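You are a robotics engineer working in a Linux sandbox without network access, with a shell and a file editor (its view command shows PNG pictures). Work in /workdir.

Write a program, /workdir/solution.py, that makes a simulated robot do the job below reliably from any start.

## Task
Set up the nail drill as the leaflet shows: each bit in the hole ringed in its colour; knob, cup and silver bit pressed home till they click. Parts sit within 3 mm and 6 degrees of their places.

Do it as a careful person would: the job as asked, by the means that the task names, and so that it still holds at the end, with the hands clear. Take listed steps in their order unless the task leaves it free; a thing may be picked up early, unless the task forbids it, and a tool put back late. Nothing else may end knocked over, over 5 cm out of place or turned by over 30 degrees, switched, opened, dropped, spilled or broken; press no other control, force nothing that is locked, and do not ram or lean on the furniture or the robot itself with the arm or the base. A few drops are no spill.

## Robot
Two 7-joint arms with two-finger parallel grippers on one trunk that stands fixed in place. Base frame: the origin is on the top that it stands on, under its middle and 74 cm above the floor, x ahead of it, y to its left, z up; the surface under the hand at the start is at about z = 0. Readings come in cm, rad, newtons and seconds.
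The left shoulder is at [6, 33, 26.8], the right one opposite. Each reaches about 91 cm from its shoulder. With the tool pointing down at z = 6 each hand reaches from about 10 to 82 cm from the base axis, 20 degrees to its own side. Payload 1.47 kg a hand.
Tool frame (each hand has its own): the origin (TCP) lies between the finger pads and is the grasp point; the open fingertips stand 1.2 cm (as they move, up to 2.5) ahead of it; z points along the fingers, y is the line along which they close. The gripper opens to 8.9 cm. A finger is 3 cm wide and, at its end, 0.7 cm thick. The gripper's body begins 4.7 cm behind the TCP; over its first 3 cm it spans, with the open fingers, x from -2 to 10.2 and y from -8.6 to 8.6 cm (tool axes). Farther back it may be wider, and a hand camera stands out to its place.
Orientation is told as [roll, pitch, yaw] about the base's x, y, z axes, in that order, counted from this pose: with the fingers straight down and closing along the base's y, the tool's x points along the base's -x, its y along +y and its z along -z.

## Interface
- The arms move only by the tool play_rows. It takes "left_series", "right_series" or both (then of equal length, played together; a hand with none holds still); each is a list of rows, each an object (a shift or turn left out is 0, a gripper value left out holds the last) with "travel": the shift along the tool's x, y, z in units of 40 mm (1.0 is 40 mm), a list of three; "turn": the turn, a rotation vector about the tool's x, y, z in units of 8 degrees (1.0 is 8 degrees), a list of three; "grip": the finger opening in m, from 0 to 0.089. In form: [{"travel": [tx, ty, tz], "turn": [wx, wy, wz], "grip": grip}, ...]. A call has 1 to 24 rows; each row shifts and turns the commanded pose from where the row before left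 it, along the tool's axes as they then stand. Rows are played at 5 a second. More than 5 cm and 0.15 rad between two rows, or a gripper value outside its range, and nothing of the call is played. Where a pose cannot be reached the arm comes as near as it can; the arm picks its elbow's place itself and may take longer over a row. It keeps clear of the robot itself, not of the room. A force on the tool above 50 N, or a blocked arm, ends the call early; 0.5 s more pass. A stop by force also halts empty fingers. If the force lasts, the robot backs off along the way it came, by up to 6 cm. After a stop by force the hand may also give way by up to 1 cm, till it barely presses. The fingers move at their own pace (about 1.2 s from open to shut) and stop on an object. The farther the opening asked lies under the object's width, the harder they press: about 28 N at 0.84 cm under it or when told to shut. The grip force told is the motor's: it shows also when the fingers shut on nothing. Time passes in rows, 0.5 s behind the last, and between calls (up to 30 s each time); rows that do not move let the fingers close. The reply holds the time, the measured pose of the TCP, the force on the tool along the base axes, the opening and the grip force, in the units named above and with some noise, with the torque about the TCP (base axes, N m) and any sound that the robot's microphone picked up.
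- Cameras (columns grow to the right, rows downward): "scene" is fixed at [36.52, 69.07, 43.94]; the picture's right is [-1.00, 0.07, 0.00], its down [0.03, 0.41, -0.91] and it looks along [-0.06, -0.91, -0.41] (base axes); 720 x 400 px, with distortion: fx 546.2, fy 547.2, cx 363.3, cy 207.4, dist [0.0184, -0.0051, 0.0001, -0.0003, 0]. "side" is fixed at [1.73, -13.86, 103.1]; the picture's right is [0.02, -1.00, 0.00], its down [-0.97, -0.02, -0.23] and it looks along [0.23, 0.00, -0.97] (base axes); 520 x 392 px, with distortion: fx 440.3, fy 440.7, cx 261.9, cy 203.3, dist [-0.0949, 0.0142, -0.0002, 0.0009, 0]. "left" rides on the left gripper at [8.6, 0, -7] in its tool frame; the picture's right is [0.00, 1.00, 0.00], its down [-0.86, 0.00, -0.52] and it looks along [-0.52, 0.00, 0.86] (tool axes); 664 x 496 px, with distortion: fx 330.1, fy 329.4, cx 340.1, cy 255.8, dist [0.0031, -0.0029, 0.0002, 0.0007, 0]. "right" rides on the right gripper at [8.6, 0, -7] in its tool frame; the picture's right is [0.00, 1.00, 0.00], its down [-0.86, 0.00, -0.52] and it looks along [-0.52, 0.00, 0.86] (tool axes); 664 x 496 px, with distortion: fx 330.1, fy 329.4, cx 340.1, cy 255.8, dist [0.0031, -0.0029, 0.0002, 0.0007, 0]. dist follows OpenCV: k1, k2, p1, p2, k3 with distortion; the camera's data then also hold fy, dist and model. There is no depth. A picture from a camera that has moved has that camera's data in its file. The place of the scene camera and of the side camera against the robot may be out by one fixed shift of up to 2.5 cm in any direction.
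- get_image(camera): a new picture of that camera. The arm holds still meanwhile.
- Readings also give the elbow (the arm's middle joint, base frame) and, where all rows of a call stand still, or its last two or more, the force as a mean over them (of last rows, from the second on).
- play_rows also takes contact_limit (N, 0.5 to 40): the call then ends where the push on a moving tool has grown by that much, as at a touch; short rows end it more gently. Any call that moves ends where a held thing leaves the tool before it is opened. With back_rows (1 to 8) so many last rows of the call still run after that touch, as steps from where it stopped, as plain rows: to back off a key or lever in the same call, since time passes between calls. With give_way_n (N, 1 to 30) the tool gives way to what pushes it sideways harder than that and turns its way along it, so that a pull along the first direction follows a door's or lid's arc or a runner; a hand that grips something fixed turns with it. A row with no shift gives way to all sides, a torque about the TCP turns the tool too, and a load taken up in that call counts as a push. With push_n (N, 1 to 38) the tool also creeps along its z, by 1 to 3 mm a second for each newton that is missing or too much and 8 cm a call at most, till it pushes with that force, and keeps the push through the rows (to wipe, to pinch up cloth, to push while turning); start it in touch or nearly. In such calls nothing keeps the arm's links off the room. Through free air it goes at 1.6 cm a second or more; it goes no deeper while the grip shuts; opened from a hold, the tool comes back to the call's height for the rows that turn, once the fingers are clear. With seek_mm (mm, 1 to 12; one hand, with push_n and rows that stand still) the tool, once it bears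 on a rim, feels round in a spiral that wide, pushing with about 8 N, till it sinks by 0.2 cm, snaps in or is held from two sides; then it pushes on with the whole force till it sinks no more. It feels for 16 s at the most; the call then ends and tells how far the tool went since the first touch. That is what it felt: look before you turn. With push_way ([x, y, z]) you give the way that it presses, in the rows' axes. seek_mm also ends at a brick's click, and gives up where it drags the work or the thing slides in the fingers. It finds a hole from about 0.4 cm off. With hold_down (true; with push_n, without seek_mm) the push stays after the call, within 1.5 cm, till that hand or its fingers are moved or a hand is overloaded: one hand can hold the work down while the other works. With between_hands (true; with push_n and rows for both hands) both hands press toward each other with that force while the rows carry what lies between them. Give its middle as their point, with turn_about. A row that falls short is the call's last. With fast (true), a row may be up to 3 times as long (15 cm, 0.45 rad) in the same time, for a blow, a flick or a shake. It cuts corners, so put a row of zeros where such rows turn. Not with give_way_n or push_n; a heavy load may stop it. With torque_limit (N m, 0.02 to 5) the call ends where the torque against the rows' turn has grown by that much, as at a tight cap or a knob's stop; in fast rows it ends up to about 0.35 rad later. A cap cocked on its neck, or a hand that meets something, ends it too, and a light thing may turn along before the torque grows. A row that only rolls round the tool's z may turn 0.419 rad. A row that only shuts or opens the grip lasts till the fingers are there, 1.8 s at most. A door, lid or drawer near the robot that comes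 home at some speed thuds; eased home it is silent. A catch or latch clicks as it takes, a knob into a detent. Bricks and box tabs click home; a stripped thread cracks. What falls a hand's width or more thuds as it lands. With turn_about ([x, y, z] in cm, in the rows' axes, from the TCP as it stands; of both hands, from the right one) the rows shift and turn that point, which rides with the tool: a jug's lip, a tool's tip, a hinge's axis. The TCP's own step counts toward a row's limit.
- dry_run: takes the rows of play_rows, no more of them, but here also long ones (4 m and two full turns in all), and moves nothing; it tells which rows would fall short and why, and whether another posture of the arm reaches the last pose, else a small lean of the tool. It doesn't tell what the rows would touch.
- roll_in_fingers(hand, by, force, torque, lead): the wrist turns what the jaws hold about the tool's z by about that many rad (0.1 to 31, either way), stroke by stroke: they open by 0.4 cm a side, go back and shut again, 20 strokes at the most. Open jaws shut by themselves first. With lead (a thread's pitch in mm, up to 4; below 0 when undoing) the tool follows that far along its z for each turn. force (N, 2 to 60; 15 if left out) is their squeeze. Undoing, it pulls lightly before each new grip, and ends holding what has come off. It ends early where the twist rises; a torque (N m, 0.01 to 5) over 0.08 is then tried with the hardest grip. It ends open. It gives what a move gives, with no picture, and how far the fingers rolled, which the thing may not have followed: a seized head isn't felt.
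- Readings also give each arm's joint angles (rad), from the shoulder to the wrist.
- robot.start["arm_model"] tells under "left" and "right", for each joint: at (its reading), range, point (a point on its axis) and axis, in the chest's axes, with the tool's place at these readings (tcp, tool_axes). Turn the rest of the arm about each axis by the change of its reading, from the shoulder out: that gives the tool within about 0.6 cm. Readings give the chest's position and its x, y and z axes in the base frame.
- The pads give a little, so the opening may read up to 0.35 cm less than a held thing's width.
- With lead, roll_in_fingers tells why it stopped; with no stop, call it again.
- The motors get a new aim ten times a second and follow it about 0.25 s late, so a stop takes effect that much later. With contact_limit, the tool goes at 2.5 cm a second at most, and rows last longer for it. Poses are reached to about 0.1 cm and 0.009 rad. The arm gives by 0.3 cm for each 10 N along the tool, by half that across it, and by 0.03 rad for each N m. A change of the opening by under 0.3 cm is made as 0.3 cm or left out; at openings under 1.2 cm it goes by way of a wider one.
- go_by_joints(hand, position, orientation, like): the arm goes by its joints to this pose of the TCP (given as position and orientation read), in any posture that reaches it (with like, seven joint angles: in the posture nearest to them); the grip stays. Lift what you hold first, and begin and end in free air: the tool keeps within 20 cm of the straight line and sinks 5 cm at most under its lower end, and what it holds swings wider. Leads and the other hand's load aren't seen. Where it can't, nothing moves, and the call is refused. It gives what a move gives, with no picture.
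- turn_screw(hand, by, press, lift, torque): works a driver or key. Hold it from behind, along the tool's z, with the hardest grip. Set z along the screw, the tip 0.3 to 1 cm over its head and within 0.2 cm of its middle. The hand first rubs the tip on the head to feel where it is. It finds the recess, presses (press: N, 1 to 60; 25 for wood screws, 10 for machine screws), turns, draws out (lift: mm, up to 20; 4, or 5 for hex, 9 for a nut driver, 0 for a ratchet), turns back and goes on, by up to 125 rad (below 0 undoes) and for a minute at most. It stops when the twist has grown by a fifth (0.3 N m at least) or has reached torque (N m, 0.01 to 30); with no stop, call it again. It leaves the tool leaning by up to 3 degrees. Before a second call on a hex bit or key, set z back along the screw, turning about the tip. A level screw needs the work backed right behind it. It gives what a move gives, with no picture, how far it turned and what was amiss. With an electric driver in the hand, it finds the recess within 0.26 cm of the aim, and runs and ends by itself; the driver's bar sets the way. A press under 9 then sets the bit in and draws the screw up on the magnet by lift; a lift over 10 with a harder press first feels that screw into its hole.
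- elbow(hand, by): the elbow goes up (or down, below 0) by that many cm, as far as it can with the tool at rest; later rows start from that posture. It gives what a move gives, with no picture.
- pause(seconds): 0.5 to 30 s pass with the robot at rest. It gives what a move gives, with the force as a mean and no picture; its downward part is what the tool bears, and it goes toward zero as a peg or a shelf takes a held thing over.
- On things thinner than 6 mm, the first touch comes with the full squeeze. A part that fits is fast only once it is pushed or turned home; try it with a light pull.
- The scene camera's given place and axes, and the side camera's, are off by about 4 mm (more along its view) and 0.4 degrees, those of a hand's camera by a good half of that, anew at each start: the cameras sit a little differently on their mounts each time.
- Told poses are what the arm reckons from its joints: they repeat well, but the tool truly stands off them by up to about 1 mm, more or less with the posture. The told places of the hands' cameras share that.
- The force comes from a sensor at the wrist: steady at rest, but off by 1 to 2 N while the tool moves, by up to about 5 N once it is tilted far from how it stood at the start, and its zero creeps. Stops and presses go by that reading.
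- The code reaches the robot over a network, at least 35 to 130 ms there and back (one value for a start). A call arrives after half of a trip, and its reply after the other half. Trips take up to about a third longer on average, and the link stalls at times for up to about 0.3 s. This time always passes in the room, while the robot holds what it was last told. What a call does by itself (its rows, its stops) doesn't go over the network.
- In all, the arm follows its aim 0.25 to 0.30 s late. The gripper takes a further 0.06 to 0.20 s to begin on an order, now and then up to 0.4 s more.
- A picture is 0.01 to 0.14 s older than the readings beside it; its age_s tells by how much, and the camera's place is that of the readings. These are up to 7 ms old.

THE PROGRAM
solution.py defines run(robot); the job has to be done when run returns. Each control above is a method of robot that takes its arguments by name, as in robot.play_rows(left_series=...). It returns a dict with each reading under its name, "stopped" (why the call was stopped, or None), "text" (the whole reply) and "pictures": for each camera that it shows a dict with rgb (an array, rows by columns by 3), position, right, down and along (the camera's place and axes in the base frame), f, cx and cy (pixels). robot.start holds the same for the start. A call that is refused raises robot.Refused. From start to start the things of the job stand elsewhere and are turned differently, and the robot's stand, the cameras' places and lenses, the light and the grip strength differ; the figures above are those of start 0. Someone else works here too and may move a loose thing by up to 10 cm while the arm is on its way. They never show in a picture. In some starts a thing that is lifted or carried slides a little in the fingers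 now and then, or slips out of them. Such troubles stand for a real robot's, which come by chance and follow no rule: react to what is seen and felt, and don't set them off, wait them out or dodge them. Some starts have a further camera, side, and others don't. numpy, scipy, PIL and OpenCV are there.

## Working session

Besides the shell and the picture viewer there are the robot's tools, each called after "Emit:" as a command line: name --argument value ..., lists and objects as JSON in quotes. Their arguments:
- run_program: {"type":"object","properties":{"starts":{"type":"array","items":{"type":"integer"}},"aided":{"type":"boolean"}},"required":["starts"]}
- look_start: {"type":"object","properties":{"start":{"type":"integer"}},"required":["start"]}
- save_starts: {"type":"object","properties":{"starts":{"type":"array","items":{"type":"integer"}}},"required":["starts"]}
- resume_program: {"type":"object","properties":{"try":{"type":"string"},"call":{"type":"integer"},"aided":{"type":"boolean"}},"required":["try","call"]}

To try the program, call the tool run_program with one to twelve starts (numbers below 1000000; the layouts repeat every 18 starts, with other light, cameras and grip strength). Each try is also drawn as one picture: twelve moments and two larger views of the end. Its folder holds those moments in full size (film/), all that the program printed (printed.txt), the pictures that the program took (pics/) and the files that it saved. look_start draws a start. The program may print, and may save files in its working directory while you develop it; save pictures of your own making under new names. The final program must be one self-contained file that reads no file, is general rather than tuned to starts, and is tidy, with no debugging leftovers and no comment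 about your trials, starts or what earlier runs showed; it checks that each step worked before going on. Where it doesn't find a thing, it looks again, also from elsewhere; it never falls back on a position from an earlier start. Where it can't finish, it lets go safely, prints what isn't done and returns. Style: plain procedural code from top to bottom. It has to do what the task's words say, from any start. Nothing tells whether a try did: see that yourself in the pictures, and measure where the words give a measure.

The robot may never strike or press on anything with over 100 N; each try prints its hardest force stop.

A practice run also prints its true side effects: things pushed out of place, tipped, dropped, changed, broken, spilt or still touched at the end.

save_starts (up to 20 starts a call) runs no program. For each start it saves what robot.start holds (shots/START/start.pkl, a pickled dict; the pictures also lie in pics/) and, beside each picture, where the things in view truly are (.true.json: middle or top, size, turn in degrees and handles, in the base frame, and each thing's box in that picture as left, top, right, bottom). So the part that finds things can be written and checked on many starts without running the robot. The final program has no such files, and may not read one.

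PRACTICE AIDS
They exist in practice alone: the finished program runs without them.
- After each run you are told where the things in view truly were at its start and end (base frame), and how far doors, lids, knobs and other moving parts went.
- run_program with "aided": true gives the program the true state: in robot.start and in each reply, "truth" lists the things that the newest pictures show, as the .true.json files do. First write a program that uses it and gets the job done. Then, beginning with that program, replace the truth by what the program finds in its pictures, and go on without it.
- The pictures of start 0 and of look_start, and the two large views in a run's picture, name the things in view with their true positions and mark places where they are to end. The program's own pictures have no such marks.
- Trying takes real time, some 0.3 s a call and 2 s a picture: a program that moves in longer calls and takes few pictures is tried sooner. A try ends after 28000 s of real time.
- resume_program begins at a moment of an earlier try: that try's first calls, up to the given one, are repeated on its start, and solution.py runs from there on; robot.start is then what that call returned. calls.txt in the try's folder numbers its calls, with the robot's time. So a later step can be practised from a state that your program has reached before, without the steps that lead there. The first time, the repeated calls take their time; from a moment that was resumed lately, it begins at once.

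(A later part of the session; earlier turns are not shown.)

```bash
cd /workdir && cat dev/p6_find.py dev/p7_survey.py
```

```text
# ---------------------------------------------------------------- finding by colour

# Each colour against the table's, as logarithms: brightness, red over green, blue over green; then their spreads.
COLOURS = {
    "white": (0.65, -0.43, 0.44, 0.22, 0.07, 0.08), "shade": (0.25, -0.33, 0.37, 0.35, 0.11, 0.11),
    "dark": (-0.65, -0.4, 0.48, 0.33, 0.17, 0.12), "hole": (-1.0, -0.35, 0.45, 0.5, 0.25, 0.25),
    "grey": (-0.1, -0.44, 0.5, 0.3, 0.08, 0.07), "clear": (0.15, -0.36, 0.46, 0.16, 0.08, 0.06),
    "steel": (0.2, -0.35, 0.4, 0.35, 0.11, 0.12), "rose": (0.2, -0.13, 0.41, 0.35, 0.08, 0.08),
    "wood": (0.22, -0.25, 0.13, 0.25, 0.05, 0.07), "brass": (0.0, -0.22, -0.42, 0.3, 0.08, 0.17),
    "blue": (-0.1, -0.78, 1.0, 0.35, 0.2, 0.17), "green": (-0.3, -1.15, 0.02, 0.35, 0.25, 0.12),
    "red": (-0.25, 0.55, 0.37, 0.35, 0.17, 0.13), "purple": (-0.1, -0.05, 1.05, 0.35, 0.12, 0.2),
    "yellow": (0.2, -0.3, -0.6, 0.3, 0.08, 0.22), "pink": (0.15, 0.04, 0.57, 0.35, 0.11, 0.1),
    "orange": (-0.1, 0.15, -0.16, 0.33, 0.06, 0.08), "knurl": (-1.0, -0.15, 0.3, 0.35, 0.2, 0.2),
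    "slate": (-0.3, -0.46, 0.51, 0.33, 0.08, 0.07), "ring": (0.25, -0.3, 0.3, 0.25, 0.7, 0.7),
    "magenta": (-0.05, 0.22, 0.64, 0.33, 0.13, 0.1), "print": (0.45, -0.4, 0.38, 0.4, 0.07, 0.08)}


def shades(view):
    """The picture as brightness and two tints, counted from the table's colour."""
    if "shades" not in view:
        logs = np.log(cv2.GaussianBlur(view["rgb"].astype(np.float32), (0, 0), 0.7) + 3)
        few = logs[::4, ::4].reshape(-1, 3)
        red, blue = few[:, 0] - few[:, 1], few[:, 1] - few[:, 2]
        table = few[(red > 0.25) & (red < 0.8) & (blue > 0.3) & (blue < 0.9) & (few[:, 0] > 3.8)]
        if len(table) > 0.04 * len(few):
            depth = table[:, 0] - table[:, 2]
            low, high = np.percentile(depth, (40, 90))
            W["table colour"][view["hand"]] = np.median(table[(depth >= low) & (depth <= high)], 0)
        logs -= W["table colour"].get(view["hand"], np.log(np.float32([126, 80, 46])))
        view["shades"] = np.dstack([logs.mean(2), logs[..., 0] - logs[..., 1], logs[..., 2] - logs[..., 1]])
    return view["shades"]


def likeness(view, colour):
    """How much each pixel looks like a colour, from 0 to 1."""
    if colour not in view:
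        bright, red, blue = np.moveaxis(shades(view), 2, 0)
        if colour == "table":
            sheen = np.clip((blue - red) / 0.62, 0, 1)
            off = ((red + 0.28 * sheen) / 0.04) ** 2 + ((blue - 0.34 * sheen) / 0.05) ** 2
            off += ((bright - 0.4 * sheen) / np.where(bright < 0, np.float32(0.45), np.float32(0.2))) ** 2
            view["off table"] = off + 5 * sheen ** 2
            view[colour] = 1 / (1 + (off / 16) ** 2)
        else:
            likeness(view, "table")
            mean, spread = np.split(np.float32(COLOURS[colour]), 2)
            bright = np.clip(mean[0], bright, bright + view.get("shadow", 0))
            off = sum(((plane - m) / s) ** 2 for plane, m, s in zip((bright, red, blue), mean, spread))
            view[colour] = 1 / (1 + (off / 8) ** 2) / (1 + np.exp(np.clip((off - view["off table"]) / 3, -20, 20)))
    return view[colour]


def cover(view, slabs, balls=None, grow=0.0):
    """The pixels in which slabs or balls show."""
    height, width = view["free"].shape
    pixels = np.dstack(np.meshgrid(np.arange(1.5, width, 4), np.arange(1.5, height, 4))).reshape(-1, 2)
    eye, points = view["camera"][:3, 3], on_level(view, pixels, -0.5)
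    hit = blocked(points, eye, slabs, grow).any(1)
    if balls is not None:
        towards = unit(points - eye) @ (balls[0] - eye).T
        hit |= ((towards > 0) & (np.sum((balls[0] - eye) ** 2, 1) - towards ** 2 < balls[1] ** 2)).any(1)
    return cv2.resize(hit.reshape(height // 4, -1).astype(np.float32), (width, height)) > 0.25


def open_pixels(view, skip=()):
    """The pixels in which neither the robot nor a known thing shows."""
    if "covers" not in view:
        balls = [arm_balls(hand, link_poses(hand, view["q"][hand]))[0] for hand in (view["hand"], other_hand(view["hand"]))]
        arms = cover(view, TRUNK, (np.vstack([balls[0][:17], balls[1]]), np.r_[ARM_BALLS[:17, 4], ARM_BALLS[:, 4]] + 0.5), 0.2)
        view["no arm"] = view["free"] * ~arms
        view["covers"] = {None: (None, cover(view, view["other hand"], grow=0.4))}
    taken = view["covers"][None][1]
    for name, pose in W["at"].items():
        if name not in skip:
            if view["covers"].get(name, (None,))[0] is not pose:
                view["covers"][name] = pose, cover(view, slabs_of(name, pose), grow=0.05)
            taken = taken | view["covers"][name][1]
    return view["no arm"] * ~taken


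def probes(name):
    """A few points of a thing's faces and edges, spread evenly over each colour."""
    shape = model(name)
    if "probes" not in shape:
        dice, faces = np.random.default_rng(0), []
        colours = [colour for colour in sorted(set(shape["colour"])) if colour in COLOURS]
        share = np.array([shape["area"][shape["colour"] == colour].sum() for colour in colours]) ** 0.6
        for colour, count in zip(colours, (150 * share / share.sum() + 1).astype(int)):
            running = np.cumsum(shape["area"] * (shape["colour"] == colour))
            faces += list(np.searchsorted(running, (np.arange(count) + dice.random(count)) / count * running[-1]))
        bend = np.linalg.norm(shape["one"] - shape["two"], axis=1)
        running = np.cumsum(np.linalg.norm(shape["along"], axis=1) * bend * shape["outer"])
        edges = np.searchsorted(running, (np.arange(110) + dice.random(110)) / 110 * running[-1])
        shape["probes"] = np.array(faces), edges
    return shape["probes"]


def agreement(view, name, poses, usable, others=None):
    """How well a thing at each pose explains the colours in and around it, and how much of it is in sight.

    A thing that stands among others is hidden by their slabs; else all that is not usable counts as hidden.
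    """
    shape, (faces, edges) = model(name), probes(name)
    eye = apply(inv(poses), view["camera"][None, :3, 3])
    facing = np.clip(np.sum(unit(eye - shape["centre"][faces]) * shape["normal"][faces], 2), 0, 0.8) ** 1.5
    pixels = project(view, apply(poses, shape["centre"][faces]))
    shown = [True, True]
    for i, (points, owners) in enumerate(((shape["centre"][faces], shape["face owner"][faces]),
                                          (shape["edge"][edges], shape["edge owner"][edges]))):
        if len(poses) == 1 or name in RACKED:
            shown[i] = ~self_hidden(name, np.tile(points, (len(poses), 1)), np.tile(owners, len(poses)),
                                    np.repeat(eye[:, 0], len(points), 0)).reshape(len(poses), -1)
    facing *= shown[0]
    if others is None:
        weight = facing * sample(usable, pixels)
    else:
        weight = facing * sample(view["no arm"], pixels) * ~hidden(view, apply(poses[0], shape["centre"][faces]), others)
    inside = np.zeros(facing.shape)
    for colour in set(shape["colour"][faces]):
        these = shape["colour"][faces] == colour
        inside[:, these] = np.maximum(sample(likeness(view, colour), pixels[:, these]), 0.45 * (colour == "steel"))
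    sight = unit(eye - shape["edge"][edges])
    one, two = (np.sum(sight * shape[side][edges], 2, keepdims=True) for side in ("one", "two"))
    outward = shape["one"][edges] * np.abs(two) + shape["two"][edges] * np.abs(one) + 1e-6
    outward = unit(outward - sight * np.sum(outward * sight, 2, keepdims=True))
    gap = 0.04 * shape["reach"] ** 0.5 + 2.5 * np.linalg.norm(eye, axis=2, keepdims=True) / view["focal"][0]
    pixels = project(view, apply(poses, shape["edge"][edges] + gap * outward))
    rim = ((one * two)[..., 0] < 0.02) * shown[1] * sample(usable, pixels)
    outside = 0.6 * (1 - sample(likeness(view, KEYS[kind(name)]), pixels)) + 0.4 * sample(likeness(view, "table"), pixels)
    inside = np.sum(weight * inside, 1) / (weight.sum(1) + 0.03 * facing.sum(1) + 1e-9)
    outside = (np.sum(rim * outside, 1) + 1.7) / (rim.sum(1) + 2)
    return inside * outside ** 1.5, weight.sum(1) / (facing.sum(1) + 1e-9)


def resting_poses(name):
    """The ways in which a thing can lie on a level top."""
    shape, poses = model(name), []
    for tilt, lift in RESTS[kind(name)]:
        pose = frame(turn=X * np.radians(tilt))
        middle, lowest = apply(pose, shape["middle"]), apply(pose, shape["edge"])[:, 2].min()
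        poses.append(shifted(pose, (-middle[0], -middle[1], lift - lowest)))
    return poses


def spin(poses, centres, angles):
    """Poses turned about upright axes through the centres."""
    turn = np.tile(np.eye(4), (len(angles), 1, 1))
    turn[:, :3, :3] = rot(angles[:, None] * Z)
    return shifted(turn @ shifted(poses, -centres), centres)


def best_pose_at(view, name, rest, seed, usable):
    """A random search for the pose that best explains the picture around a pixel of the thing's key colour."""
    shape, dice = model(name), W["dice"]
    faces = probes(name)[0]
    keyed = apply(rest, shape["centre"][faces[shape["colour"][faces] == KEYS[kind(name)]]])
    count = int(np.clip(60 * shape["reach"], 100, 700))
    anchors = keyed[dice.integers(len(keyed), size=count)]
    places = on_level(view, np.tile(seed, (count, 1)), anchors[:, 2])
    poses = shifted(spin(np.tile(rest, (count, 1, 1)), anchors, dice.uniform(0, 2 * np.pi, count)), places - anchors)
    shift, turn = 0.25 * shape["reach"] ** 0.7, 0.25
    for count in range(7):
        if count in (3, 5) and name in RACKED:
            head = np.tile(apply(poses[0], keyed.mean(0)), (90, 1))
            poses = np.concatenate([poses, spin(np.tile(poses[0], (90, 1, 1)), head, np.arange(90) * np.pi / 45)])
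        score, seen = agreement(view, name, poses, usable)
        best = np.argsort(-score * np.minimum(seen + 0.4, 1))[:12]
        poses = poses[np.r_[best, best[dice.integers(1 + dice.integers(12, size=120))]]]
        noise = dice.normal(0, 1, (len(poses), 3)) * (np.arange(len(poses)) >= 12)[:, None]
        poses = shifted(spin(poses, apply(poses, [shape["middle"]])[:, 0], noise[:, 2] * turn), noise * (shift, shift, 0))
        shift, turn = 0.65 * shift, 0.65 * turn
    return poses[0], score[best[0]]


def scale_at(view, point):
    """Pixels to the centimetre at a point."""
    return view["focal"][0] / max(3.0, (point - view["camera"][:3, 3]) @ view["camera"][:3, 2])


def middle_of(name, pose):
    return apply(pose, model(name)["middle"])


def judge(views, name, pose, skip, among=False):
    """How well a pose agrees with the colours of each picture, and how well each shows it."""
    scores, weights, middle = np.zeros(len(views)), np.zeros(len(views)), middle_of(name, pose)
    others = occluders(skip) if among else None
    for i, view in enumerate(views):
        scale = scale_at(view, middle)
        if np.all(np.abs(project(view, middle) - view["centre"]) < view["centre"] + 0.5 * scale * model(name)["reach"]):
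            score, seen = agreement(view, name, pose[None], open_pixels(view, skip), others)
            scores[i], weights[i] = score[0], seen[0] ** 2 * (scale / 8) ** 3
    return scores, weights


def weigh(views, name, pose, skip, among=False, slack=ON_TOP, axes=None):
    """A pose bettered by its edges, and a score for how well it explains the pictures."""
    weights = judge(views, name, pose, skip, among)[1]
    best = [views[i] for i in np.argsort(-weights)[:3] if weights[i] > 0.2 * weights.max()]
    span = int(np.clip(0.5 * scale_at(best[0], pose[:3, 3]), 5, 12)) if best else 5
    pose, borne, _ = fit(best, name, pose, slack, axes, others=occluders(skip), spans=(span, 4, 3, 2))
    scores, weights = judge(views, name, pose, skip, among)
    return scores @ weights / (weights.sum() + 0.1) * (0.2 + 0.8 * borne), pose


def reversed_pose(name, pose):
    """The thing in the same place with its ends swapped."""
    return spin(pose[None], middle_of(name, pose)[None], np.array([np.pi]))[0]


def on_table(view, pose, name, usable):
    """Whether the picture shows table all round a thing."""
    angles = np.arange(40) * 2.4
    spread = np.linspace(1.0, 4.0, 40) + model(name)["reach"]
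    ring = middle_of(name, pose) * (1, 1, 0) + spread[:, None] * np.c_[np.cos(angles), np.sin(angles), 0 * angles]
    weight = sample(usable, project(view, ring))
    return weight @ sample(likeness(view, "table"), project(view, ring)) > 0.2 * weight.sum()


def guesses_on_top(view, name, skip, near, radius, level):
    """Poses of a thing that rests on a level top, one for each patch of its key colour."""
    shape, usable = model(name), open_pixels(view, skip)
    ground = on_level(view, np.dstack(np.meshgrid(*[np.arange(0.0, n, 2) for n in usable.shape[::-1]])), level + 1)
    size = np.ptp(shape["centre"][shape["colour"] == KEYS[kind(name)]], axis=0).min().clip(0.8, 6)
    scale = scale_at(view, ground[len(ground) // 3, ground.shape[1] // 2])
    strength = cv2.GaussianBlur((likeness(view, KEYS[kind(name)]) * usable)[::2, ::2], (0, 0), 0.1 * size * scale)
    strength *= (np.linalg.norm(ground[..., :2] - near[:2], axis=2) < radius + shape["reach"]) & within_reach(ground)
    strength *= strength > 0.25
    strength *= 0.1 + cv2.blur(likeness(view, "table")[::2, ::2], (int(scale * (1 + shape["reach"])) | 1,) * 2)
    for _ in range(6):
        row, column = np.unravel_index(strength.argmax(), strength.shape)
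        if not strength[row, column]:
            return
        strength *= np.linalg.norm(ground - ground[row, column], axis=2) > 0.5 + 0.7 * shape["reach"]
        for rest in resting_poses(name)[:None if name in W["last seen"] else 1]:
            pose, score = best_pose_at(view, name, shifted(rest, Z * level), 2.0 * np.array([column, row]), usable)
            if score > 0.25 and (level or on_table(view, pose, name, usable)):
                yield pose
                if kind(name) in ("base", "block", "cup", "handpiece"):
                    yield reversed_pose(name, pose)


def search_rack(views, name, slots=RACK_SLOTS, least=0.28):
    """The pose of a part that stands in one of the rack's slots; None if it is not seen there."""
    found = [(least, None)]
    for x in slots:
        mouth = W["at"]["rack"] @ frame((x, 0, RACK_TOP))
        pose = shifted(mouth, -Z * RACK_DEPTH)
        taken = any(np.linalg.norm(one[:2, 3] - mouth[:2, 3]) < 1 for other, one in W["at"].items() if other != name)
        if not taken and judge(views, name, pose, (name,), True)[0].max() > least / 2:
            found.append(weigh(views, name, pose, (name,), True, IN_HOLE, mouth))
    W["found"] = found  #DEV
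    log("  rack", name, np.round([one[0] for one in found[1:]], 2))  #DEV
    return max(found, key=lambda one: one[0])[1]


def search(views, name, fresh=1, near=np.zeros(3), radius=np.inf, least=0.33, loyalty=1.08):
    """The pose of a thing that is looked for in the newest pictures and judged in all; None if it is not seen."""
    skip = (name,) + BENEATH.get(kind(name), ())
    found = [(least, None)]
    if name in W["at"]:
        score, pose = weigh(views, name, W["at"][name], skip)
        found.append((loyalty * score, pose))
    for view in views[-fresh:]:
        for pose in guesses_on_top(view, name, skip, near, radius, 0.0):
            found.append(weigh(views, name, pose, skip))
    W["found"] = found  #DEV
    return max(found, key=lambda one: one[0])[1]


def within_reach(points):
    """Whether points lie within the arms' reach and on this side of the wall."""
    near = np.linalg.norm(np.abs(points[..., :2]) - (6, 33), axis=-1) < 95
    return near & (gaps(points, W["walls"]) > -2) if "leaflet" in W["at"] else near


# ---------------------------------------------------------------- the survey

GROUND = np.stack(np.meshgrid(np.arange(-12, 100, 2.0), np.arange(-86, 87, 2.0), [0.5]), -1)[:, :, 0]
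LOOSE = ["rack", "block", "handpiece", "hood", "cup", "knob", "purple sleeve 1", "purple sleeve 2",
         "orange sleeve 1", "orange sleeve 2"]


def calibrate(hand, views):
    """Finds how a hand's camera truly sits from where the fingers show at several openings."""
    free = np.ones_like(views[0]["free"])
    free[410:] = 0
    tries = []
    for x in (-0.3, 0, 0.3):
        for y in (-0.2, 0, 0.2):
            camera = shifted(W["told mount"][hand], (x, y, 0))
            sights = [({**view, "camera": camera, "free": free, "other hand": []}, "finger", pose)
                      for view in views for pose in finger_poses(view["width"])]
            motion, borne, _ = align(sights, (0.25, 0.25, 0.3, 0.002, 0.002, 0.002), camera, spans=(8, 6, 4, 3, 2))
            tries.append((borne, inv(motion) @ camera))
    borne, mount = max(tries, key=lambda one: one[0])
    if borne > 0.5:
        W["mount"][hand] = mount
    log("calib", hand, round(borne, 2), (inv(W["told mount"][hand]) @ W["mount"][hand])[:3, 3])  #DEV


def wall(side, distance):
    return slab(frame((distance + 20) * side, Z * np.arctan2(side[1], side[0])), (40, 400, 200))


def find_leaflet(views):
    """The leaflet stands behind the drill's base and faces the same way."""
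    dice, base = W["dice"], W["at"]["base"]
    guess, spread = np.array([[0, 22, 0.0]]), np.array([10, 7, 0.15])
    for _ in range(7):
        tries = np.vstack([guess, guess[dice.integers(len(guess), size=300)] + dice.normal(0, spread, (300, 3))])
        poses = np.array([base @ frame((x, y, 0), Z * yaw) for x, y, yaw in tries])
        scores, seen = np.array([agreement(view, "leaflet", poses, open_pixels(view)) for view in views]).transpose(1, 0, 2)
        score = np.sum(scores * seen, 0) / (seen.sum(0) + 0.2)
        guess, spread = tries[np.argsort(-score)[:10]], 0.6 * spread
    pose, borne, total = fit(views, "leaflet", poses[score.argmax()], ON_TOP, others=occluders(), spans=(10, 6, 4, 3))
    log("leaflet", round(score.max(), 2), round(borne, 2), round(total), pp(pose))  #DEV
    return pose if score.max() > 0.4 and borne > 0.3 else None


def take_stock(views):
    """Notes which parts of the table the pictures show sharply; the wall stands at its edge behind the leaflet."""
    for view in views:
        pixels = project(view, GROUND)
        shown = sample(open_pixels(view), pixels) > 0.99
        distance = np.linalg.norm(GROUND - view["camera"][:3, 3], axis=2)
        W["unseen"] *= np.where(shown, np.clip(distance / 70, 0, 1) ** 3, 1)
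        W["table"] |= ndimage.binary_opening(shown & (sample(likeness(view, "table"), pixels) > 0.7), np.ones((3, 3)))
    back = max((X, Y, -Y), key=lambda side: side @ W["at"]["base"][:3, 1])
    edge = np.max(GROUND[W["table"]] @ back, initial=0)
    W["walls"] = [wall(back, max(edge, apply(W["at"]["leaflet"], (0, 15, 0)) @ back))]


def place_at(name, pose):
    """Notes where a thing stands; what sits in or on it goes along."""
    if name in W["at"]:
        for part, holder in W["in"].items():
            if holder == name and part in W["at"]:
                place_at(part, pose @ inv(W["at"][name]) @ W["at"][part])
    W["at"][name] = pose


def found_at(name, pose, holder=None):
    """Notes where a thing was seen, and what bears it."""
    place_at(name, spun_like(name, pose, W["at"].get(name, pose)))
    W["in"].pop(name, None)
    if holder:
        W["in"][name] = holder
    if name == "handpiece" and pose[2, 3] > 1.5:
        W["at"]["rest"] = frame(apply(pose, Z * 4.6) * (1, 1, 0), Z * np.arctan2(pose[1, 2], pose[0, 2]))


def identify(names, fresh):
    """Looks for the things that are not yet known in the newest pictures."""
    for name in names:
        pose = None if name in W["at"] else search(W["views"], name, fresh)
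        if pose is not None:
            log("found", name, round(max(one[0] for one in W["found"]), 2), pp(pose))  #DEV
            found_at(name, pose)


def look_over(hand, eyes, target, extra=0.0):
    """Takes a picture of the target from the handiest of several places; tells whether one was in reach."""
    tools = np.concatenate([viewpoints(hand, eye, target) for eye in eyes])
    if not stand_at(hand, tools, np.repeat(extra + np.zeros(len(eyes)), 12)):
        return False
    W["views"] = W["views"][-7:] + [look(hand)]
    return True


def find_station():
    """Finds the drill's base and the leaflet from high up, where nothing on the table can be in the way."""
    W["walls"] = [slab(frame((60, 0, 0)), (80, 300, 28)), wall(X, 70), wall(Y, 47), wall(-Y, 47)]
    for hand in HANDS:
        move(hand, (shifted(W["tool"][hand], Z * max(1, 40 - W["tool"][hand][2, 3])), 4))
        views = [look(hand)]
        for width in (5, 2):
            set_width(hand, width)
            views.append(look(hand))
        set_width(hand, OPEN)
        calibrate(hand, views)
    order = sorted(HANDS, key=lambda hand: SIDE[hand] * W["tool"][hand][1, 3])
    for count, (eye, target) in enumerate((((33, 20, 48), (33, 16, 0)), ((40, 16, 48), (52, 14, 0)),
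                                           ((36, 30, 46), (42, 38, 0)), ((26, 14, 46), (26, 4, 0)))):
        for hand in order:
            look_over(hand, [np.multiply(eye, (1, SIDE[hand], 1))], np.multiply(target, (1, SIDE[hand], 1)))
        if count and W["views"]:
            W["at"].clear()
            identify(["base"], len(W["views"]))
            leaflet = find_leaflet(W["views"]) if W["at"] else None
            if leaflet is not None:
                W["at"]["leaflet"] = leaflet
                return take_stock(W["views"])
    raise Trouble("the drill's base and the leaflet were not found")


def hunt(names, near, spread):
    """Looks at the parts of the table that have not been seen sharply, until the things are found."""
    for count in range(20):
        if count in (5, 12) and "rack" in W["at"] and (set(names) & set(RACKED)) - set(W["at"]):
            inspect_rack(0.7 if count == 5 else -0.7)
        missing = [name for name in names if name not in W["at"]]
        if not missing:
            return
        if count == 10:
            W["last seen"].update(dict.fromkeys(missing, near))
        slabs = obstacles()
        chance = W["unseen"] * (gaps(GROUND, slabs) > 0.5) * within_reach(GROUND) * np.where(W["table"], 1, 0.5)
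        chance = chance / (1 + (np.linalg.norm(GROUND[..., :2] - near[:2], axis=2) / spread) ** 4)
        target = GROUND.reshape(-1, 3)[(ndimage.gaussian_filter(chance, 3) * chance ** 0.3).argmax()]
        patch = np.linalg.norm(GROUND - target, axis=2) < 12
        eyes = target + np.array([(x, y, z) for x in (-13, 0, 13) for y in (-13, 0, 13) for z in (27, 36)])
        gain = np.array([chance[patch] @ ~blocked(GROUND[patch], eye, slabs).any(1) for eye in eyes])
        log("hunt", missing, target)  #DEV
        for hand in sorted(HANDS, key=lambda hand: -SIDE[hand] * target[1]):
            if not W["held"].get(hand):
                park(other_hand(hand))
                if look_over(hand, eyes, target, 4 * (1 - gain / (gain.max() + 1e-12)) + 0.05 * eyes[:, 2]):
                    take_stock(W["views"][-1:])
                    identify(missing, 1)
                    break
        W["unseen"][np.linalg.norm(GROUND - target, axis=2) < 7] *= 0.3


def park(hand):
    """Takes an idle hand up and out to its own side."""
    if len(W["park"]) == 2:
        if route(hand, W["park"][hand]) is None:
            travel(other_hand(hand), W["park"][other_hand(hand)])
        return travel(hand, W["park"][hand])
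    spots = np.multiply([(22, 50, 38), (28, 42, 40), (30, 35, 42), (32, 28, 44)], (1, SIDE[hand], 1))
    tools = np.array([frame(spot, rot(Z * yaw) @ TOOL_DOWN) for spot in spots for yaw in np.arange(8) * np.pi / 4])
    if not stand_at(hand, tools, np.repeat(np.arange(len(spots)), 8)):
        raise Trouble(f"the {hand} arm cannot get out of the way")
    W["park"][hand] = W["q"][hand]


def look_closely(target, sides, distance):
    """A picture of a place from one of the given sides, by whichever hand gets there."""
    eyes = [target + distance * unit(side + Z * rise) for rise in (1.3, 2.5) for side in sides]
    for hand in sorted(HANDS, key=lambda hand: -SIDE[hand] * target[1]):
        if not W["held"].get(hand):
            park(other_hand(hand))
            extra = [9 * blocked([target], eye, occluders(), -1).any() + 0.1 * eye[2] for eye in eyes]
            if look_over(hand, eyes, target, np.array(extra)):
                return True
    return False


def inspect_rack(slant=0.0):
    """Looks at the rack from both its sides and notes what stands in it."""
    views = []
    for side in (1, -1):
        rack = W["at"]["rack"]
        if look_closely(apply(rack, Z * 3), [side * rack[:3, 1] + slant * rack[:3, 0]], 24):
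            views.append(W["views"][-1])
            pose = search(views, "rack", near=rack[:3, 3], radius=11)
            if pose is not None:
                found_at("rack", pose)
            take_stock(views[-1:])
    for name in RACKED:
        pose = None if name in W["at"] else search_rack(views or W["views"], name)
        if pose is not None:
            found_at(name, pose, "rack")


def survey():
    """Finds every part."""
    find_station()
    for hand in HANDS:
        park(hand)
    identify(LOOSE, len(W["views"]))
    hunt(["rack"], W["at"]["base"][:3, 3], 40)
    if "rack" in W["at"]:
        inspect_rack()
    identify(LOOSE, 2)
    identify(RACKED, len(W["views"]))
    hunt(LOOSE + RACKED, W["at"]["base"][:3, 3], 40)
```

```bash
cd /workdir && cat dev/p8_work.py dev/p5_fit.py dev/p4_cam.py
```

```text
# ---------------------------------------------------------------- choosing a grip

# Where each part is held: the height on it, how far the fingertips reach past that, and its width there.
GRIPS = {"block": (1.7, 0.55, 5.0), "hood": (4.4, 1.2, 5.7), "knob": (1.05, 0.55, 2.76), "cup": (3.3, 1.0, 3.6),
         "handpiece": (6.3, 0.8, 2.4), "brush": (4.1, 0.8, 1.2), "purple sleeve": (1.45, 0.5, 1.3),
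         "orange sleeve": (1.45, 0.5, 1.3), "green bit": (3.3, 0.6, 1.0), "yellow bit": (3.6, 0.75, 1.0),
         "pink bit": (3.05, 0.6, 0.9), "white bit": (3.25, 0.65, 0.8), "silver bit": (3.45, 0.7, 0.7),
         "red bit": (3.2, 0.6, 1.2), "blue bit": (3.15, 0.65, 1.1)}
PAD, GAPE, LET_GO = 3.1, 1.6, 0.7


def seat(holder, spot, mouth, depth, hole=True, click=False):
    """Where a part belongs: in a hole of its holder or over a peg, whose mouth is at the given height."""
    return dict(holder=holder, foot=frame((*spot, mouth - depth)), depth=depth, hole=hole, click=click)


def home(place):
    return W["at"][place["holder"]] @ place["foot"]


def spins(name, count=16):
    """The turns about its own axis that leave a part the same."""
    count = {"block": 1, "hood": 2}.get(name, count)
    return np.array([frame(turn=Z * 2 * np.pi * i / count) for i in range(count)])


def spun_like(name, pose, like):
    """The same placing of a part, turned about its axis to be as near as can be to another."""
    turn = inv(pose) @ like
    angle = np.arctan2(turn[1, 0] - turn[0, 1], turn[0, 0] + turn[1, 1])
    step = {"base": 2 * np.pi, "block": 2 * np.pi, "hood": np.pi, "rack": np.pi}.get(name, 1e-6)
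    return pose @ frame(turn=Z * step * np.round(angle / step))


def is_lying(pose):
    return pose[2, 2] < 0.7


def ways_to_hold(name, pose):
    """Tool poses in a part's own frame, what each costs, and the poses of the part that they may be applied to."""
    height, deep, width = GRIPS[kind(name)]
    holds, costs = [], []

    def add(tilt, along, deep, flip, cost):
        slant = frame(Z * height, Y * (np.pi - tilt))
        holds.append(slant @ frame((-along, 0, deep - fingertip(width)), Z * flip))
        costs.append(cost)

    if not is_lying(pose):
        for tilt in np.radians([0, -15, 15, -30, 30, -45]):
            for flip in (0, np.pi) if name == "block" else (0,):
                add(tilt, 0, deep, flip, 4 * abs(tilt))
        return np.array(holds), np.array(costs), pose @ spins(name)
    pose = axis_frame(pose[:3, 3], pose[:3, 2])
    above = apply(pose, Z * height)[2] - 0.6 * (pose[2, 3] > 1.5 and name == "handpiece") - (0.3 if width > 2 else 0.05)
    deep = min(deep, 0.65 * above)
    for lean in np.radians([-45, -30, -18, -8, 8, 16, 24, 32, 40, 48, 56]):
        sine = abs(np.sin(lean))
        inset = (above + 0.33 * (sine + np.cos(lean) - 1) - deep * np.cos(lean)) / sine
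        for flip in (0, np.pi) if inset > 0.4 else ():
            add(np.arccos(pose[2, 2]) - lean, np.sign(lean) * (min(inset, 2.2) - PAD / 2), deep, flip, 0.5 * (flip == 0))
    return np.array(holds), np.array(costs), pose[None]


def best_paths(hand, paths, width, slabs, extra):
    """The cost, the path and the first posture of the best path in each row."""
    cost = hand_costs(paths.reshape(-1, *paths.shape[2:]), width, slabs).reshape(paths.shape[:2]) + extra
    q, fits = np.zeros((*cost.shape, 7)), np.isfinite(cost)
    if fits.any():
        strain, q[fits] = postures(hand, paths[fits], slabs, W["park"][other_hand(hand)])
        cost[fits] += strain
    rows, best = np.arange(len(cost)), cost.argmin(1)
    return cost[rows, best], paths[rows, best], q[rows, best]


def pick_paths(name, poses, holds):
    """For each hold and each pose of a part: the tool above it, and at it."""
    tools = poses[None] @ holds[:, None]
    rise = Z * 4.5 if is_lying(poses[0]) else poses[0, :3, 2] * 4.5
    return np.stack([shifted(tools, rise), tools], 2)


def short_by(name, holds, place):
    """How far short of its seat a part has to be let go, for the fingers to stay clear."""
    corners = [(x, 0, fingertip(GRIPS[kind(name)][2]) - 0.33) for x in (0.33 - PAD / 2, PAD / 2 - 0.33)]
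    lowest = apply(holds, corners)[..., 2].min(1) - 0.33
    return np.maximum(0, place["depth"] * place["hole"] + 0.25 - lowest)


def plan_placing(hand, name, holds, place):
    """For each hold, the best way down to the seat: cost, tool poses and first posture."""
    short = short_by(name, holds, place)
    heights = np.c_[0 * short + place["depth"] + (5.5 if name == "hood" else 4.5), short]
    paths = shifted(np.repeat((home(place) @ spins(name)[None] @ holds[:, None])[:, :, None], 2, 2),
                    heights[:, None, :, None] * home(place)[:3, 2])
    extra = np.where(short > place["depth"] - 0.45, np.inf, 2 * short)
    watcher = unit((W["arm"][other_hand(hand)]["point"][0] - home(place)[:3, 3])[:2])
    askew = 1 - np.abs(paths[:, :, 0, :2, 1] @ watcher)
    return best_paths(hand, paths, GRIPS[kind(name)][2] + LET_GO, obstacles((name,)), extra[:, None] + askew)


def plan_fetch(name, pose, place):
    """The hand and the hold with which a part can both be taken and be brought to its seat."""
    holds, costs, poses = ways_to_hold(name, pose)
    ways, width, slabs, plans = pick_paths(name, poses, holds), GRIPS[kind(name)][2], obstacles((name,)), []
    shut = hand_gaps(ways[:, :, 1].reshape(-1, 4, 4), width, slabs)[1].reshape(ways.shape[:2])
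    for hand in HANDS:
        cost, paths, q = best_paths(hand, ways, width + GAPE, slabs, costs[:, None] + np.where(shut > 0.03, 0, np.inf))
        fits = np.isfinite(cost)
        if place and fits.any():
            cost[fits] += plan_placing(hand, name, holds[fits], place)[0]
        best = cost.argmin()
        plans.append(dict(cost=cost[best], hand=hand, hold=holds[best], path=paths[best], q=q[best]))
    return min(plans, key=lambda plan: plan["cost"])


def plan_aside(hand, name, place):
    """The way down to a bare spot of the table where the held part can be left and then be taken for its seat."""
    hold, slabs, dice = inv(W["held"][hand][1]), obstacles((name,)), W["dice"]
    room = gaps(GROUND, slabs) - model(name)["reach"]
    bare = ndimage.binary_erosion(W["table"], iterations=2 + int(model(name)["reach"] / 2)) & (room > 4)
    liking = np.minimum(room, 14) - 0.3 * np.linalg.norm(GROUND - (35, 0, 0), axis=2) + dice.normal(0, 3, room.shape)
    spots = GROUND[bare][np.argsort(-liking[bare])[:8]] * (1, 1, 0)
    rests = {is_lying(rest): rest for rest in resting_poses(name)[::-1] if apply(rest, model(name)["edge"])[:, 2].min() < 0.1}
    rest = min((rest @ roll for rest in rests.values() for roll in spins(name, 72)), key=lambda rest: (rest @ hold)[2, 2])
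    rest = rest if (rest @ hold)[2, 2] < -0.45 else np.eye(4)
    poses = np.array([frame(spot, Z * yaw) @ rest for spot in spots for yaw in np.arange(8) * np.pi / 4])
    plans = []
    if len(poses):
        tools = shifted(poses @ hold, 0.15 * Z)
        paths = np.stack([shifted(tools, 4.5 * Z), tools], 1)[:, None]
        cost, paths, q = best_paths(hand, paths, GRIPS[kind(name)][2] + LET_GO, slabs, 0)
        for i in np.argsort(cost + dice.random(len(cost)))[:min(12, np.isfinite(cost).sum())]:
            plans.append(dict(cost=cost[i] + plan_fetch(name, poses[i], place)["cost"], path=paths[i], q=q[i]))
            if plans[-1]["cost"] < 4:
                break
    return min(plans, key=lambda plan: plan["cost"], default=dict(cost=np.inf))


# ---------------------------------------------------------------- measuring by edges

SIDES = np.array([X, Y, Z, (X + Y) / 2 ** 0.5, (X - Y) / 2 ** 0.5])


def blocked(points, eye, slabs, grow=0.0):
    """Which slabs stand between each point and the eye."""
    slabs = np.array(slabs, np.float32).reshape(-1, 16)
    planes = (SIDES @ slabs[:, :12].reshape(-1, 3, 4)).astype(np.float32)
    corner = (slabs[:, 12] + slabs[:, 13] - 2 * slabs[:, 15]) / 2 ** 0.5 + slabs[:, 15]
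    half = np.c_[slabs[:, 12:15], corner, corner] + np.float32(grow)
    points = np.asarray(points, np.float32)
    enter, leave = np.zeros((len(points), len(slabs)), np.float32), np.ones((len(points), len(slabs)), np.float32)
    for i in range(len(SIDES)):
        here = points @ planes[:, i, :3].T + planes[:, i, 3]
        rate = 1 / (eye.astype(np.float32) @ planes[:, i, :3].T + planes[:, i, 3] - here + np.float32(1e-6))
        middle, span = -here * rate, half[:, i] * np.abs(rate)
        enter, leave = np.maximum(enter, middle - span), np.minimum(leave, middle + span)
    return enter < leave


def slabs_of(name, pose):
    return [slab(pose @ place, size, rounding) for place, size, rounding in model(name)["bulk"]]


def sample(image, pixels):
    """An image's values at pixels; zero outside it."""
    flat = pixels.reshape(-1, 2).astype(np.float32)
    grid = np.concatenate([flat, np.zeros((-len(flat) % 256 + 256, 2), np.float32)]).reshape(-1, 256, 2)
    values = cv2.remap(image, grid, None, cv2.INTER_LINEAR)
    return values.reshape(grid.size // 2, -1)[:len(flat)].reshape(pixels.shape[:-1] + image.shape[2:])


def self_hidden(name, points, owners, eye):
    """Which points on the pieces of a thing its other pieces hide; all in the thing's own frame."""
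    own = blocked(points, eye, model(name)["slabs"], -0.02)
    own[np.arange(len(points)), owners] = False
    return own.any(1)


def hidden(view, points, others):
    eye = view["camera"][:3, 3]
    return blocked(points + 0.1 * unit(eye - points), eye, list(others) + view["other hand"], 0.03).any(1)


def contours(view, name, pose, others=()):
    """Points on the edges of a thing that a view shows, and their steps along the edge."""
    shape = model(name)
    eye = apply(inv(pose), view["camera"][:3, 3])
    one, two = (np.sum((eye - shape["edge"]) * shape[side], 1) > 0 for side in ("one", "two"))
    shown = np.flatnonzero((one != two) | (one & shape["sharp"]))
    shown = shown[~self_hidden(name, shape["edge"][shown], shape["edge owner"][shown], eye)]
    points = apply(pose, shape["edge"][shown])
    shown = shown[~hidden(view, points, others) & (sample(view["free"], project(view, points)) > 0.99)]
    return shape["edge"][shown], shape["along"][shown]


def edge_offsets(view, points, steps, span):
    """How far off its point the nearest clear edge runs, across the expected one; in pixels."""
    pixels = project(view, points)
    along = project(view, points + steps / 2) - project(view, points - steps / 2)
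    length = np.linalg.norm(along, axis=1) + 1e-9
    along /= length[:, None]
    across = along[:, ::-1] * (1, -1)
    offsets = np.arange(-span - 1.5, span + 1.6, 0.5)
    line = pixels[:, None] + offsets[:, None] * across[:, None]
    values = sum(sample(view["smooth"], line + k * np.clip(length / 3, 0.7, 3)[:, None, None] * along[:, None])
                 for k in (-1, 0, 1)) / 3
    slope = np.linalg.norm(values[:, 2:] - values[:, :-2], axis=2)
    offsets = offsets[1:-1]
    peak = (slope[:, 1:-1] >= slope[:, 2:]) & (slope[:, 1:-1] > slope[:, :-2])
    liking = peak * np.minimum(slope[:, 1:-1], 9) ** 0.7 * np.exp(-0.5 * (offsets[1:-1] / (0.8 * span)) ** 2)
    best, row = liking.argmax(1) + 1, np.arange(len(points))
    before, top, after = slope[row, best - 1], slope[row, best], slope[row, best + 1]
    offset = offsets[best] + 0.25 * np.clip((before - after) / np.minimum(before - 2 * top + after, -1e-6), -1, 1)
    clear = np.clip((top - 1.0) / 4, 0, 1) * peak.any(1)
    return pixels, across, offset, clear, np.minimum(length, 8)


def align(sights, slack, axes, others=(), spans=(5, 3, 2, 2)):
    """The one motion that lays the edges of things on those in the pictures.

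    Each sight is a view, a name and a pose; slack tells how far they may shift along and turn about the axes.
    Also gives the share of the edges that the pictures bear out, and their length in pixels.
    """
    slack, change, motion = np.array(slack, float), np.zeros(6), np.eye(4)
    nudges = [axes @ frame(*np.split(1e-3 * one, 2)) @ inv(axes) for one in np.eye(6)]
    for span in spans:
        rows, misses, weights, borne, total = [np.zeros((0, 6))], [], [], 0, 0
        for view, name, pose in sights:
            pose = motion @ pose
            local, steps = contours(view, name, pose, others)
            if len(local):
                points = apply(pose, local)
                pixels, across, offset, clear, length = edge_offsets(view, points, steps @ pose[:3, :3].T, span)
                rows.append(np.column_stack([np.sum((project(view, apply(nudge, points)) - pixels) * across, 1) * 1e3
                                             for nudge in nudges]) * slack)
                misses += list(offset)
                weights += list(clear * length / 2)
                borne += np.sum(length * clear * (np.abs(offset) < 1.3))
                total += length.sum()
        rows, misses, step = np.vstack(rows), np.array(misses), np.zeros(6)
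        for scale in (span / 2, span / 3, span / 4):
            weight = np.array(weights) / (1 + ((misses - rows @ step) / scale) ** 2)
            step = np.linalg.solve(rows.T @ (rows * weight[:, None]) + np.eye(6), rows.T @ (weight * misses) - change)
        change += step
        motion = axes @ frame(*np.split(change * slack, 2)) @ inv(axes)
    return motion, borne / max(total, 1), total


def fit(views, name, pose, slack, axes=None, **options):
    """A thing's pose bettered by its edges; the slack counts about its middle and along the base's axes."""
    axes = frame(apply(pose, model(name)["middle"])) if axes is None else axes
    motion, borne, total = align([(view, name, pose) for view in views], slack, axes, **options)
    return motion @ pose, borne, total


# ---------------------------------------------------------------- pictures

def told_camera(picture):
    axes = np.column_stack([picture["right"], picture["down"], picture["along"]])
    return frame(picture["position"], Rotation.from_matrix(axes).as_matrix())


def finger_mask(view, grow):
    """The pixels that the fingers of the camera's own hand cover."""
    mask = np.zeros(view["rgb"].shape[:2], np.uint8)
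    shape = model("finger")
    knuckle = [(x, y, z) for x in (-1.5, 1.5) for y, z in ((-4.1, 0.3), (-4.1, 1.7), (-7, 0.2), (-7, 4.4), (-5.6, 3.2))]
    for pose in finger_poses(view["width"]):
        for points in [shape["edge"][shape["edge owner"] == i] for i in range(3)] + [knuckle]:
            pixels = project(view, apply(view["tool"] @ pose, points))
            cv2.fillConvexPoly(mask, cv2.convexHull(np.round(pixels * 8).astype(np.int32)), 1, shift=3)
    mask[440:] = 1
    return cv2.dilate(mask, np.ones((2 * grow + 1, 2 * grow + 1), np.uint8)) > 0


def prepare(view):
    """Adds a smoothed picture of even brightness, and the pixels that are free of the fingers."""
    smooth = cv2.GaussianBlur(view["rgb"].astype(np.float32), (0, 0), 0.7)
    view["smooth"] = smooth * np.float32(150 / np.percentile(smooth[::4, ::4].max(2), 65))
    free = ~finger_mask(view, 3)
    free[:4], free[-4:], free[:, :4], free[:, -4:] = False, False, False, False
    view["free"] = free.astype(np.float32)
    return view


def look(hand):
    """A new picture of a hand's camera, with all that is needed to measure in it."""
    picture = W["robot"].get_image(camera=hand)["pictures"][hand]
    tool = told_camera(picture) @ inv(W["told mount"][hand])
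    other = other_hand(hand)
    return prepare({"hand": hand, "rgb": np.asarray(picture["rgb"]), "tool": tool, "camera": tool @ W["mount"][hand],
                    "focal": np.array([picture["f"], picture.get("fy", picture["f"])]),
                    "centre": np.array([picture["cx"], picture["cy"]]), "dist": picture.get("dist", np.zeros(5)),
                    "width": W["width"][hand], "q": dict(W["q"]),
                    "other hand": hand_slabs(W["tool"][other], W["width"][other])})


def project(view, points):
    """Pixels of points given in the base frame."""
    local = (points - view["camera"][:3, 3]) @ view["camera"][:3, :3]
    x, y = (np.clip(local[..., i] / np.maximum(local[..., 2], 0.01), -3, 3) for i in range(2))
    k1, k2, p1, p2 = view["dist"][:4]
    r2 = np.minimum(x * x + y * y, 2.5)
    gain = 1 + k1 * r2 + k2 * r2 * r2 + 2 * p1 * y + 2 * p2 * x
    return np.stack([x * gain + p2 * r2, y * gain + p1 * r2], -1) * view["focal"] + view["centre"]


def on_level(view, pixels, height):
    """Where the rays of pixels meet a level plane."""
    flat = (pixels - view["centre"]) / view["focal"]
    rays = np.concatenate([flat, np.ones(flat.shape[:-1] + (1,))], -1) @ view["camera"][:3, :3].T
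    eye = view["camera"][:3, 3]
    return eye + rays * ((height - eye[2]) / np.minimum(rays[..., 2], -0.05))[..., None]


def viewpoints(hand, eye, target, count=12):
    """Tool poses that put the camera at the eye, looking at the target, with the picture turned every way."""
    camera = axis_frame(eye, np.subtract(target, eye))
    mount = frame(turn=-0.17 * X) @ inv(W["mount"][hand])
    return np.array([camera @ frame(turn=Z * 2 * np.pi * i / count) @ mount for i in range(count)])


def stand_at(hand, tools, extra=0.0, reserved=()):
    """Brings the tool to the handiest of several poses in free air; tells whether one was in reach."""
    slabs = obstacles() + list(reserved)
    wrists = apply(tools, [-25 * Z])[:, 0]
    fits = (np.minimum(*hand_gaps(tools, W["width"][hand], slabs)) > 3) & (gaps(wrists, slabs) > 5)
    fits &= np.linalg.norm(wrists - W["arm"][hand]["point"][0], axis=1) < 70
    extra = np.where(fits, extra, np.inf)
    waiting = np.argsort(extra)[:fits.sum()]
    cost, q = np.full(len(tools), np.inf), np.zeros((len(tools), 7))
    for _ in range(8):
        while len(waiting) and extra[waiting[0]] + 0.7 < cost.min():
            these, waiting = waiting[:60], waiting[60:]
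            cost[these], q[these] = postures(hand, tools[these, None], slabs)
            cost[these] += extra[these] + np.clip(5 - arm_room(hand, q[these], slabs), 0, 5)
        best = cost.argmin()
        if not np.isfinite(cost[best]):
            break
        try:
            travel(hand, q[best])
            return True
        except Trouble as trouble:
            log("stand_at", trouble)  #DEV
            cost[np.linalg.norm(q[:, :4] - q[best, :4], axis=1) < 0.5] = np.inf
    return False


def begin(robot):
    W.update(robot=robot, tool={}, q={}, width={}, clicks=0, faults=[], held={}, at={}, walls=[], dice=np.random.default_rng(0))
    W.update({"table colour": {}, "in": {}, "views": [], "last seen": {}, "park": {}, "refused": {hand: [] for hand in HANDS}})
    W.update(unseen=np.ones(GROUND.shape[:2]), table=np.zeros(GROUND.shape[:2], bool))
    read_arms(robot.start)
    note(robot.start)
    W["told mount"] = {hand: inv(W["tool"][hand]) @ told_camera(robot.start["pictures"][hand]) for hand in HANDS}
    W["mount"] = dict(W["told mount"])
```

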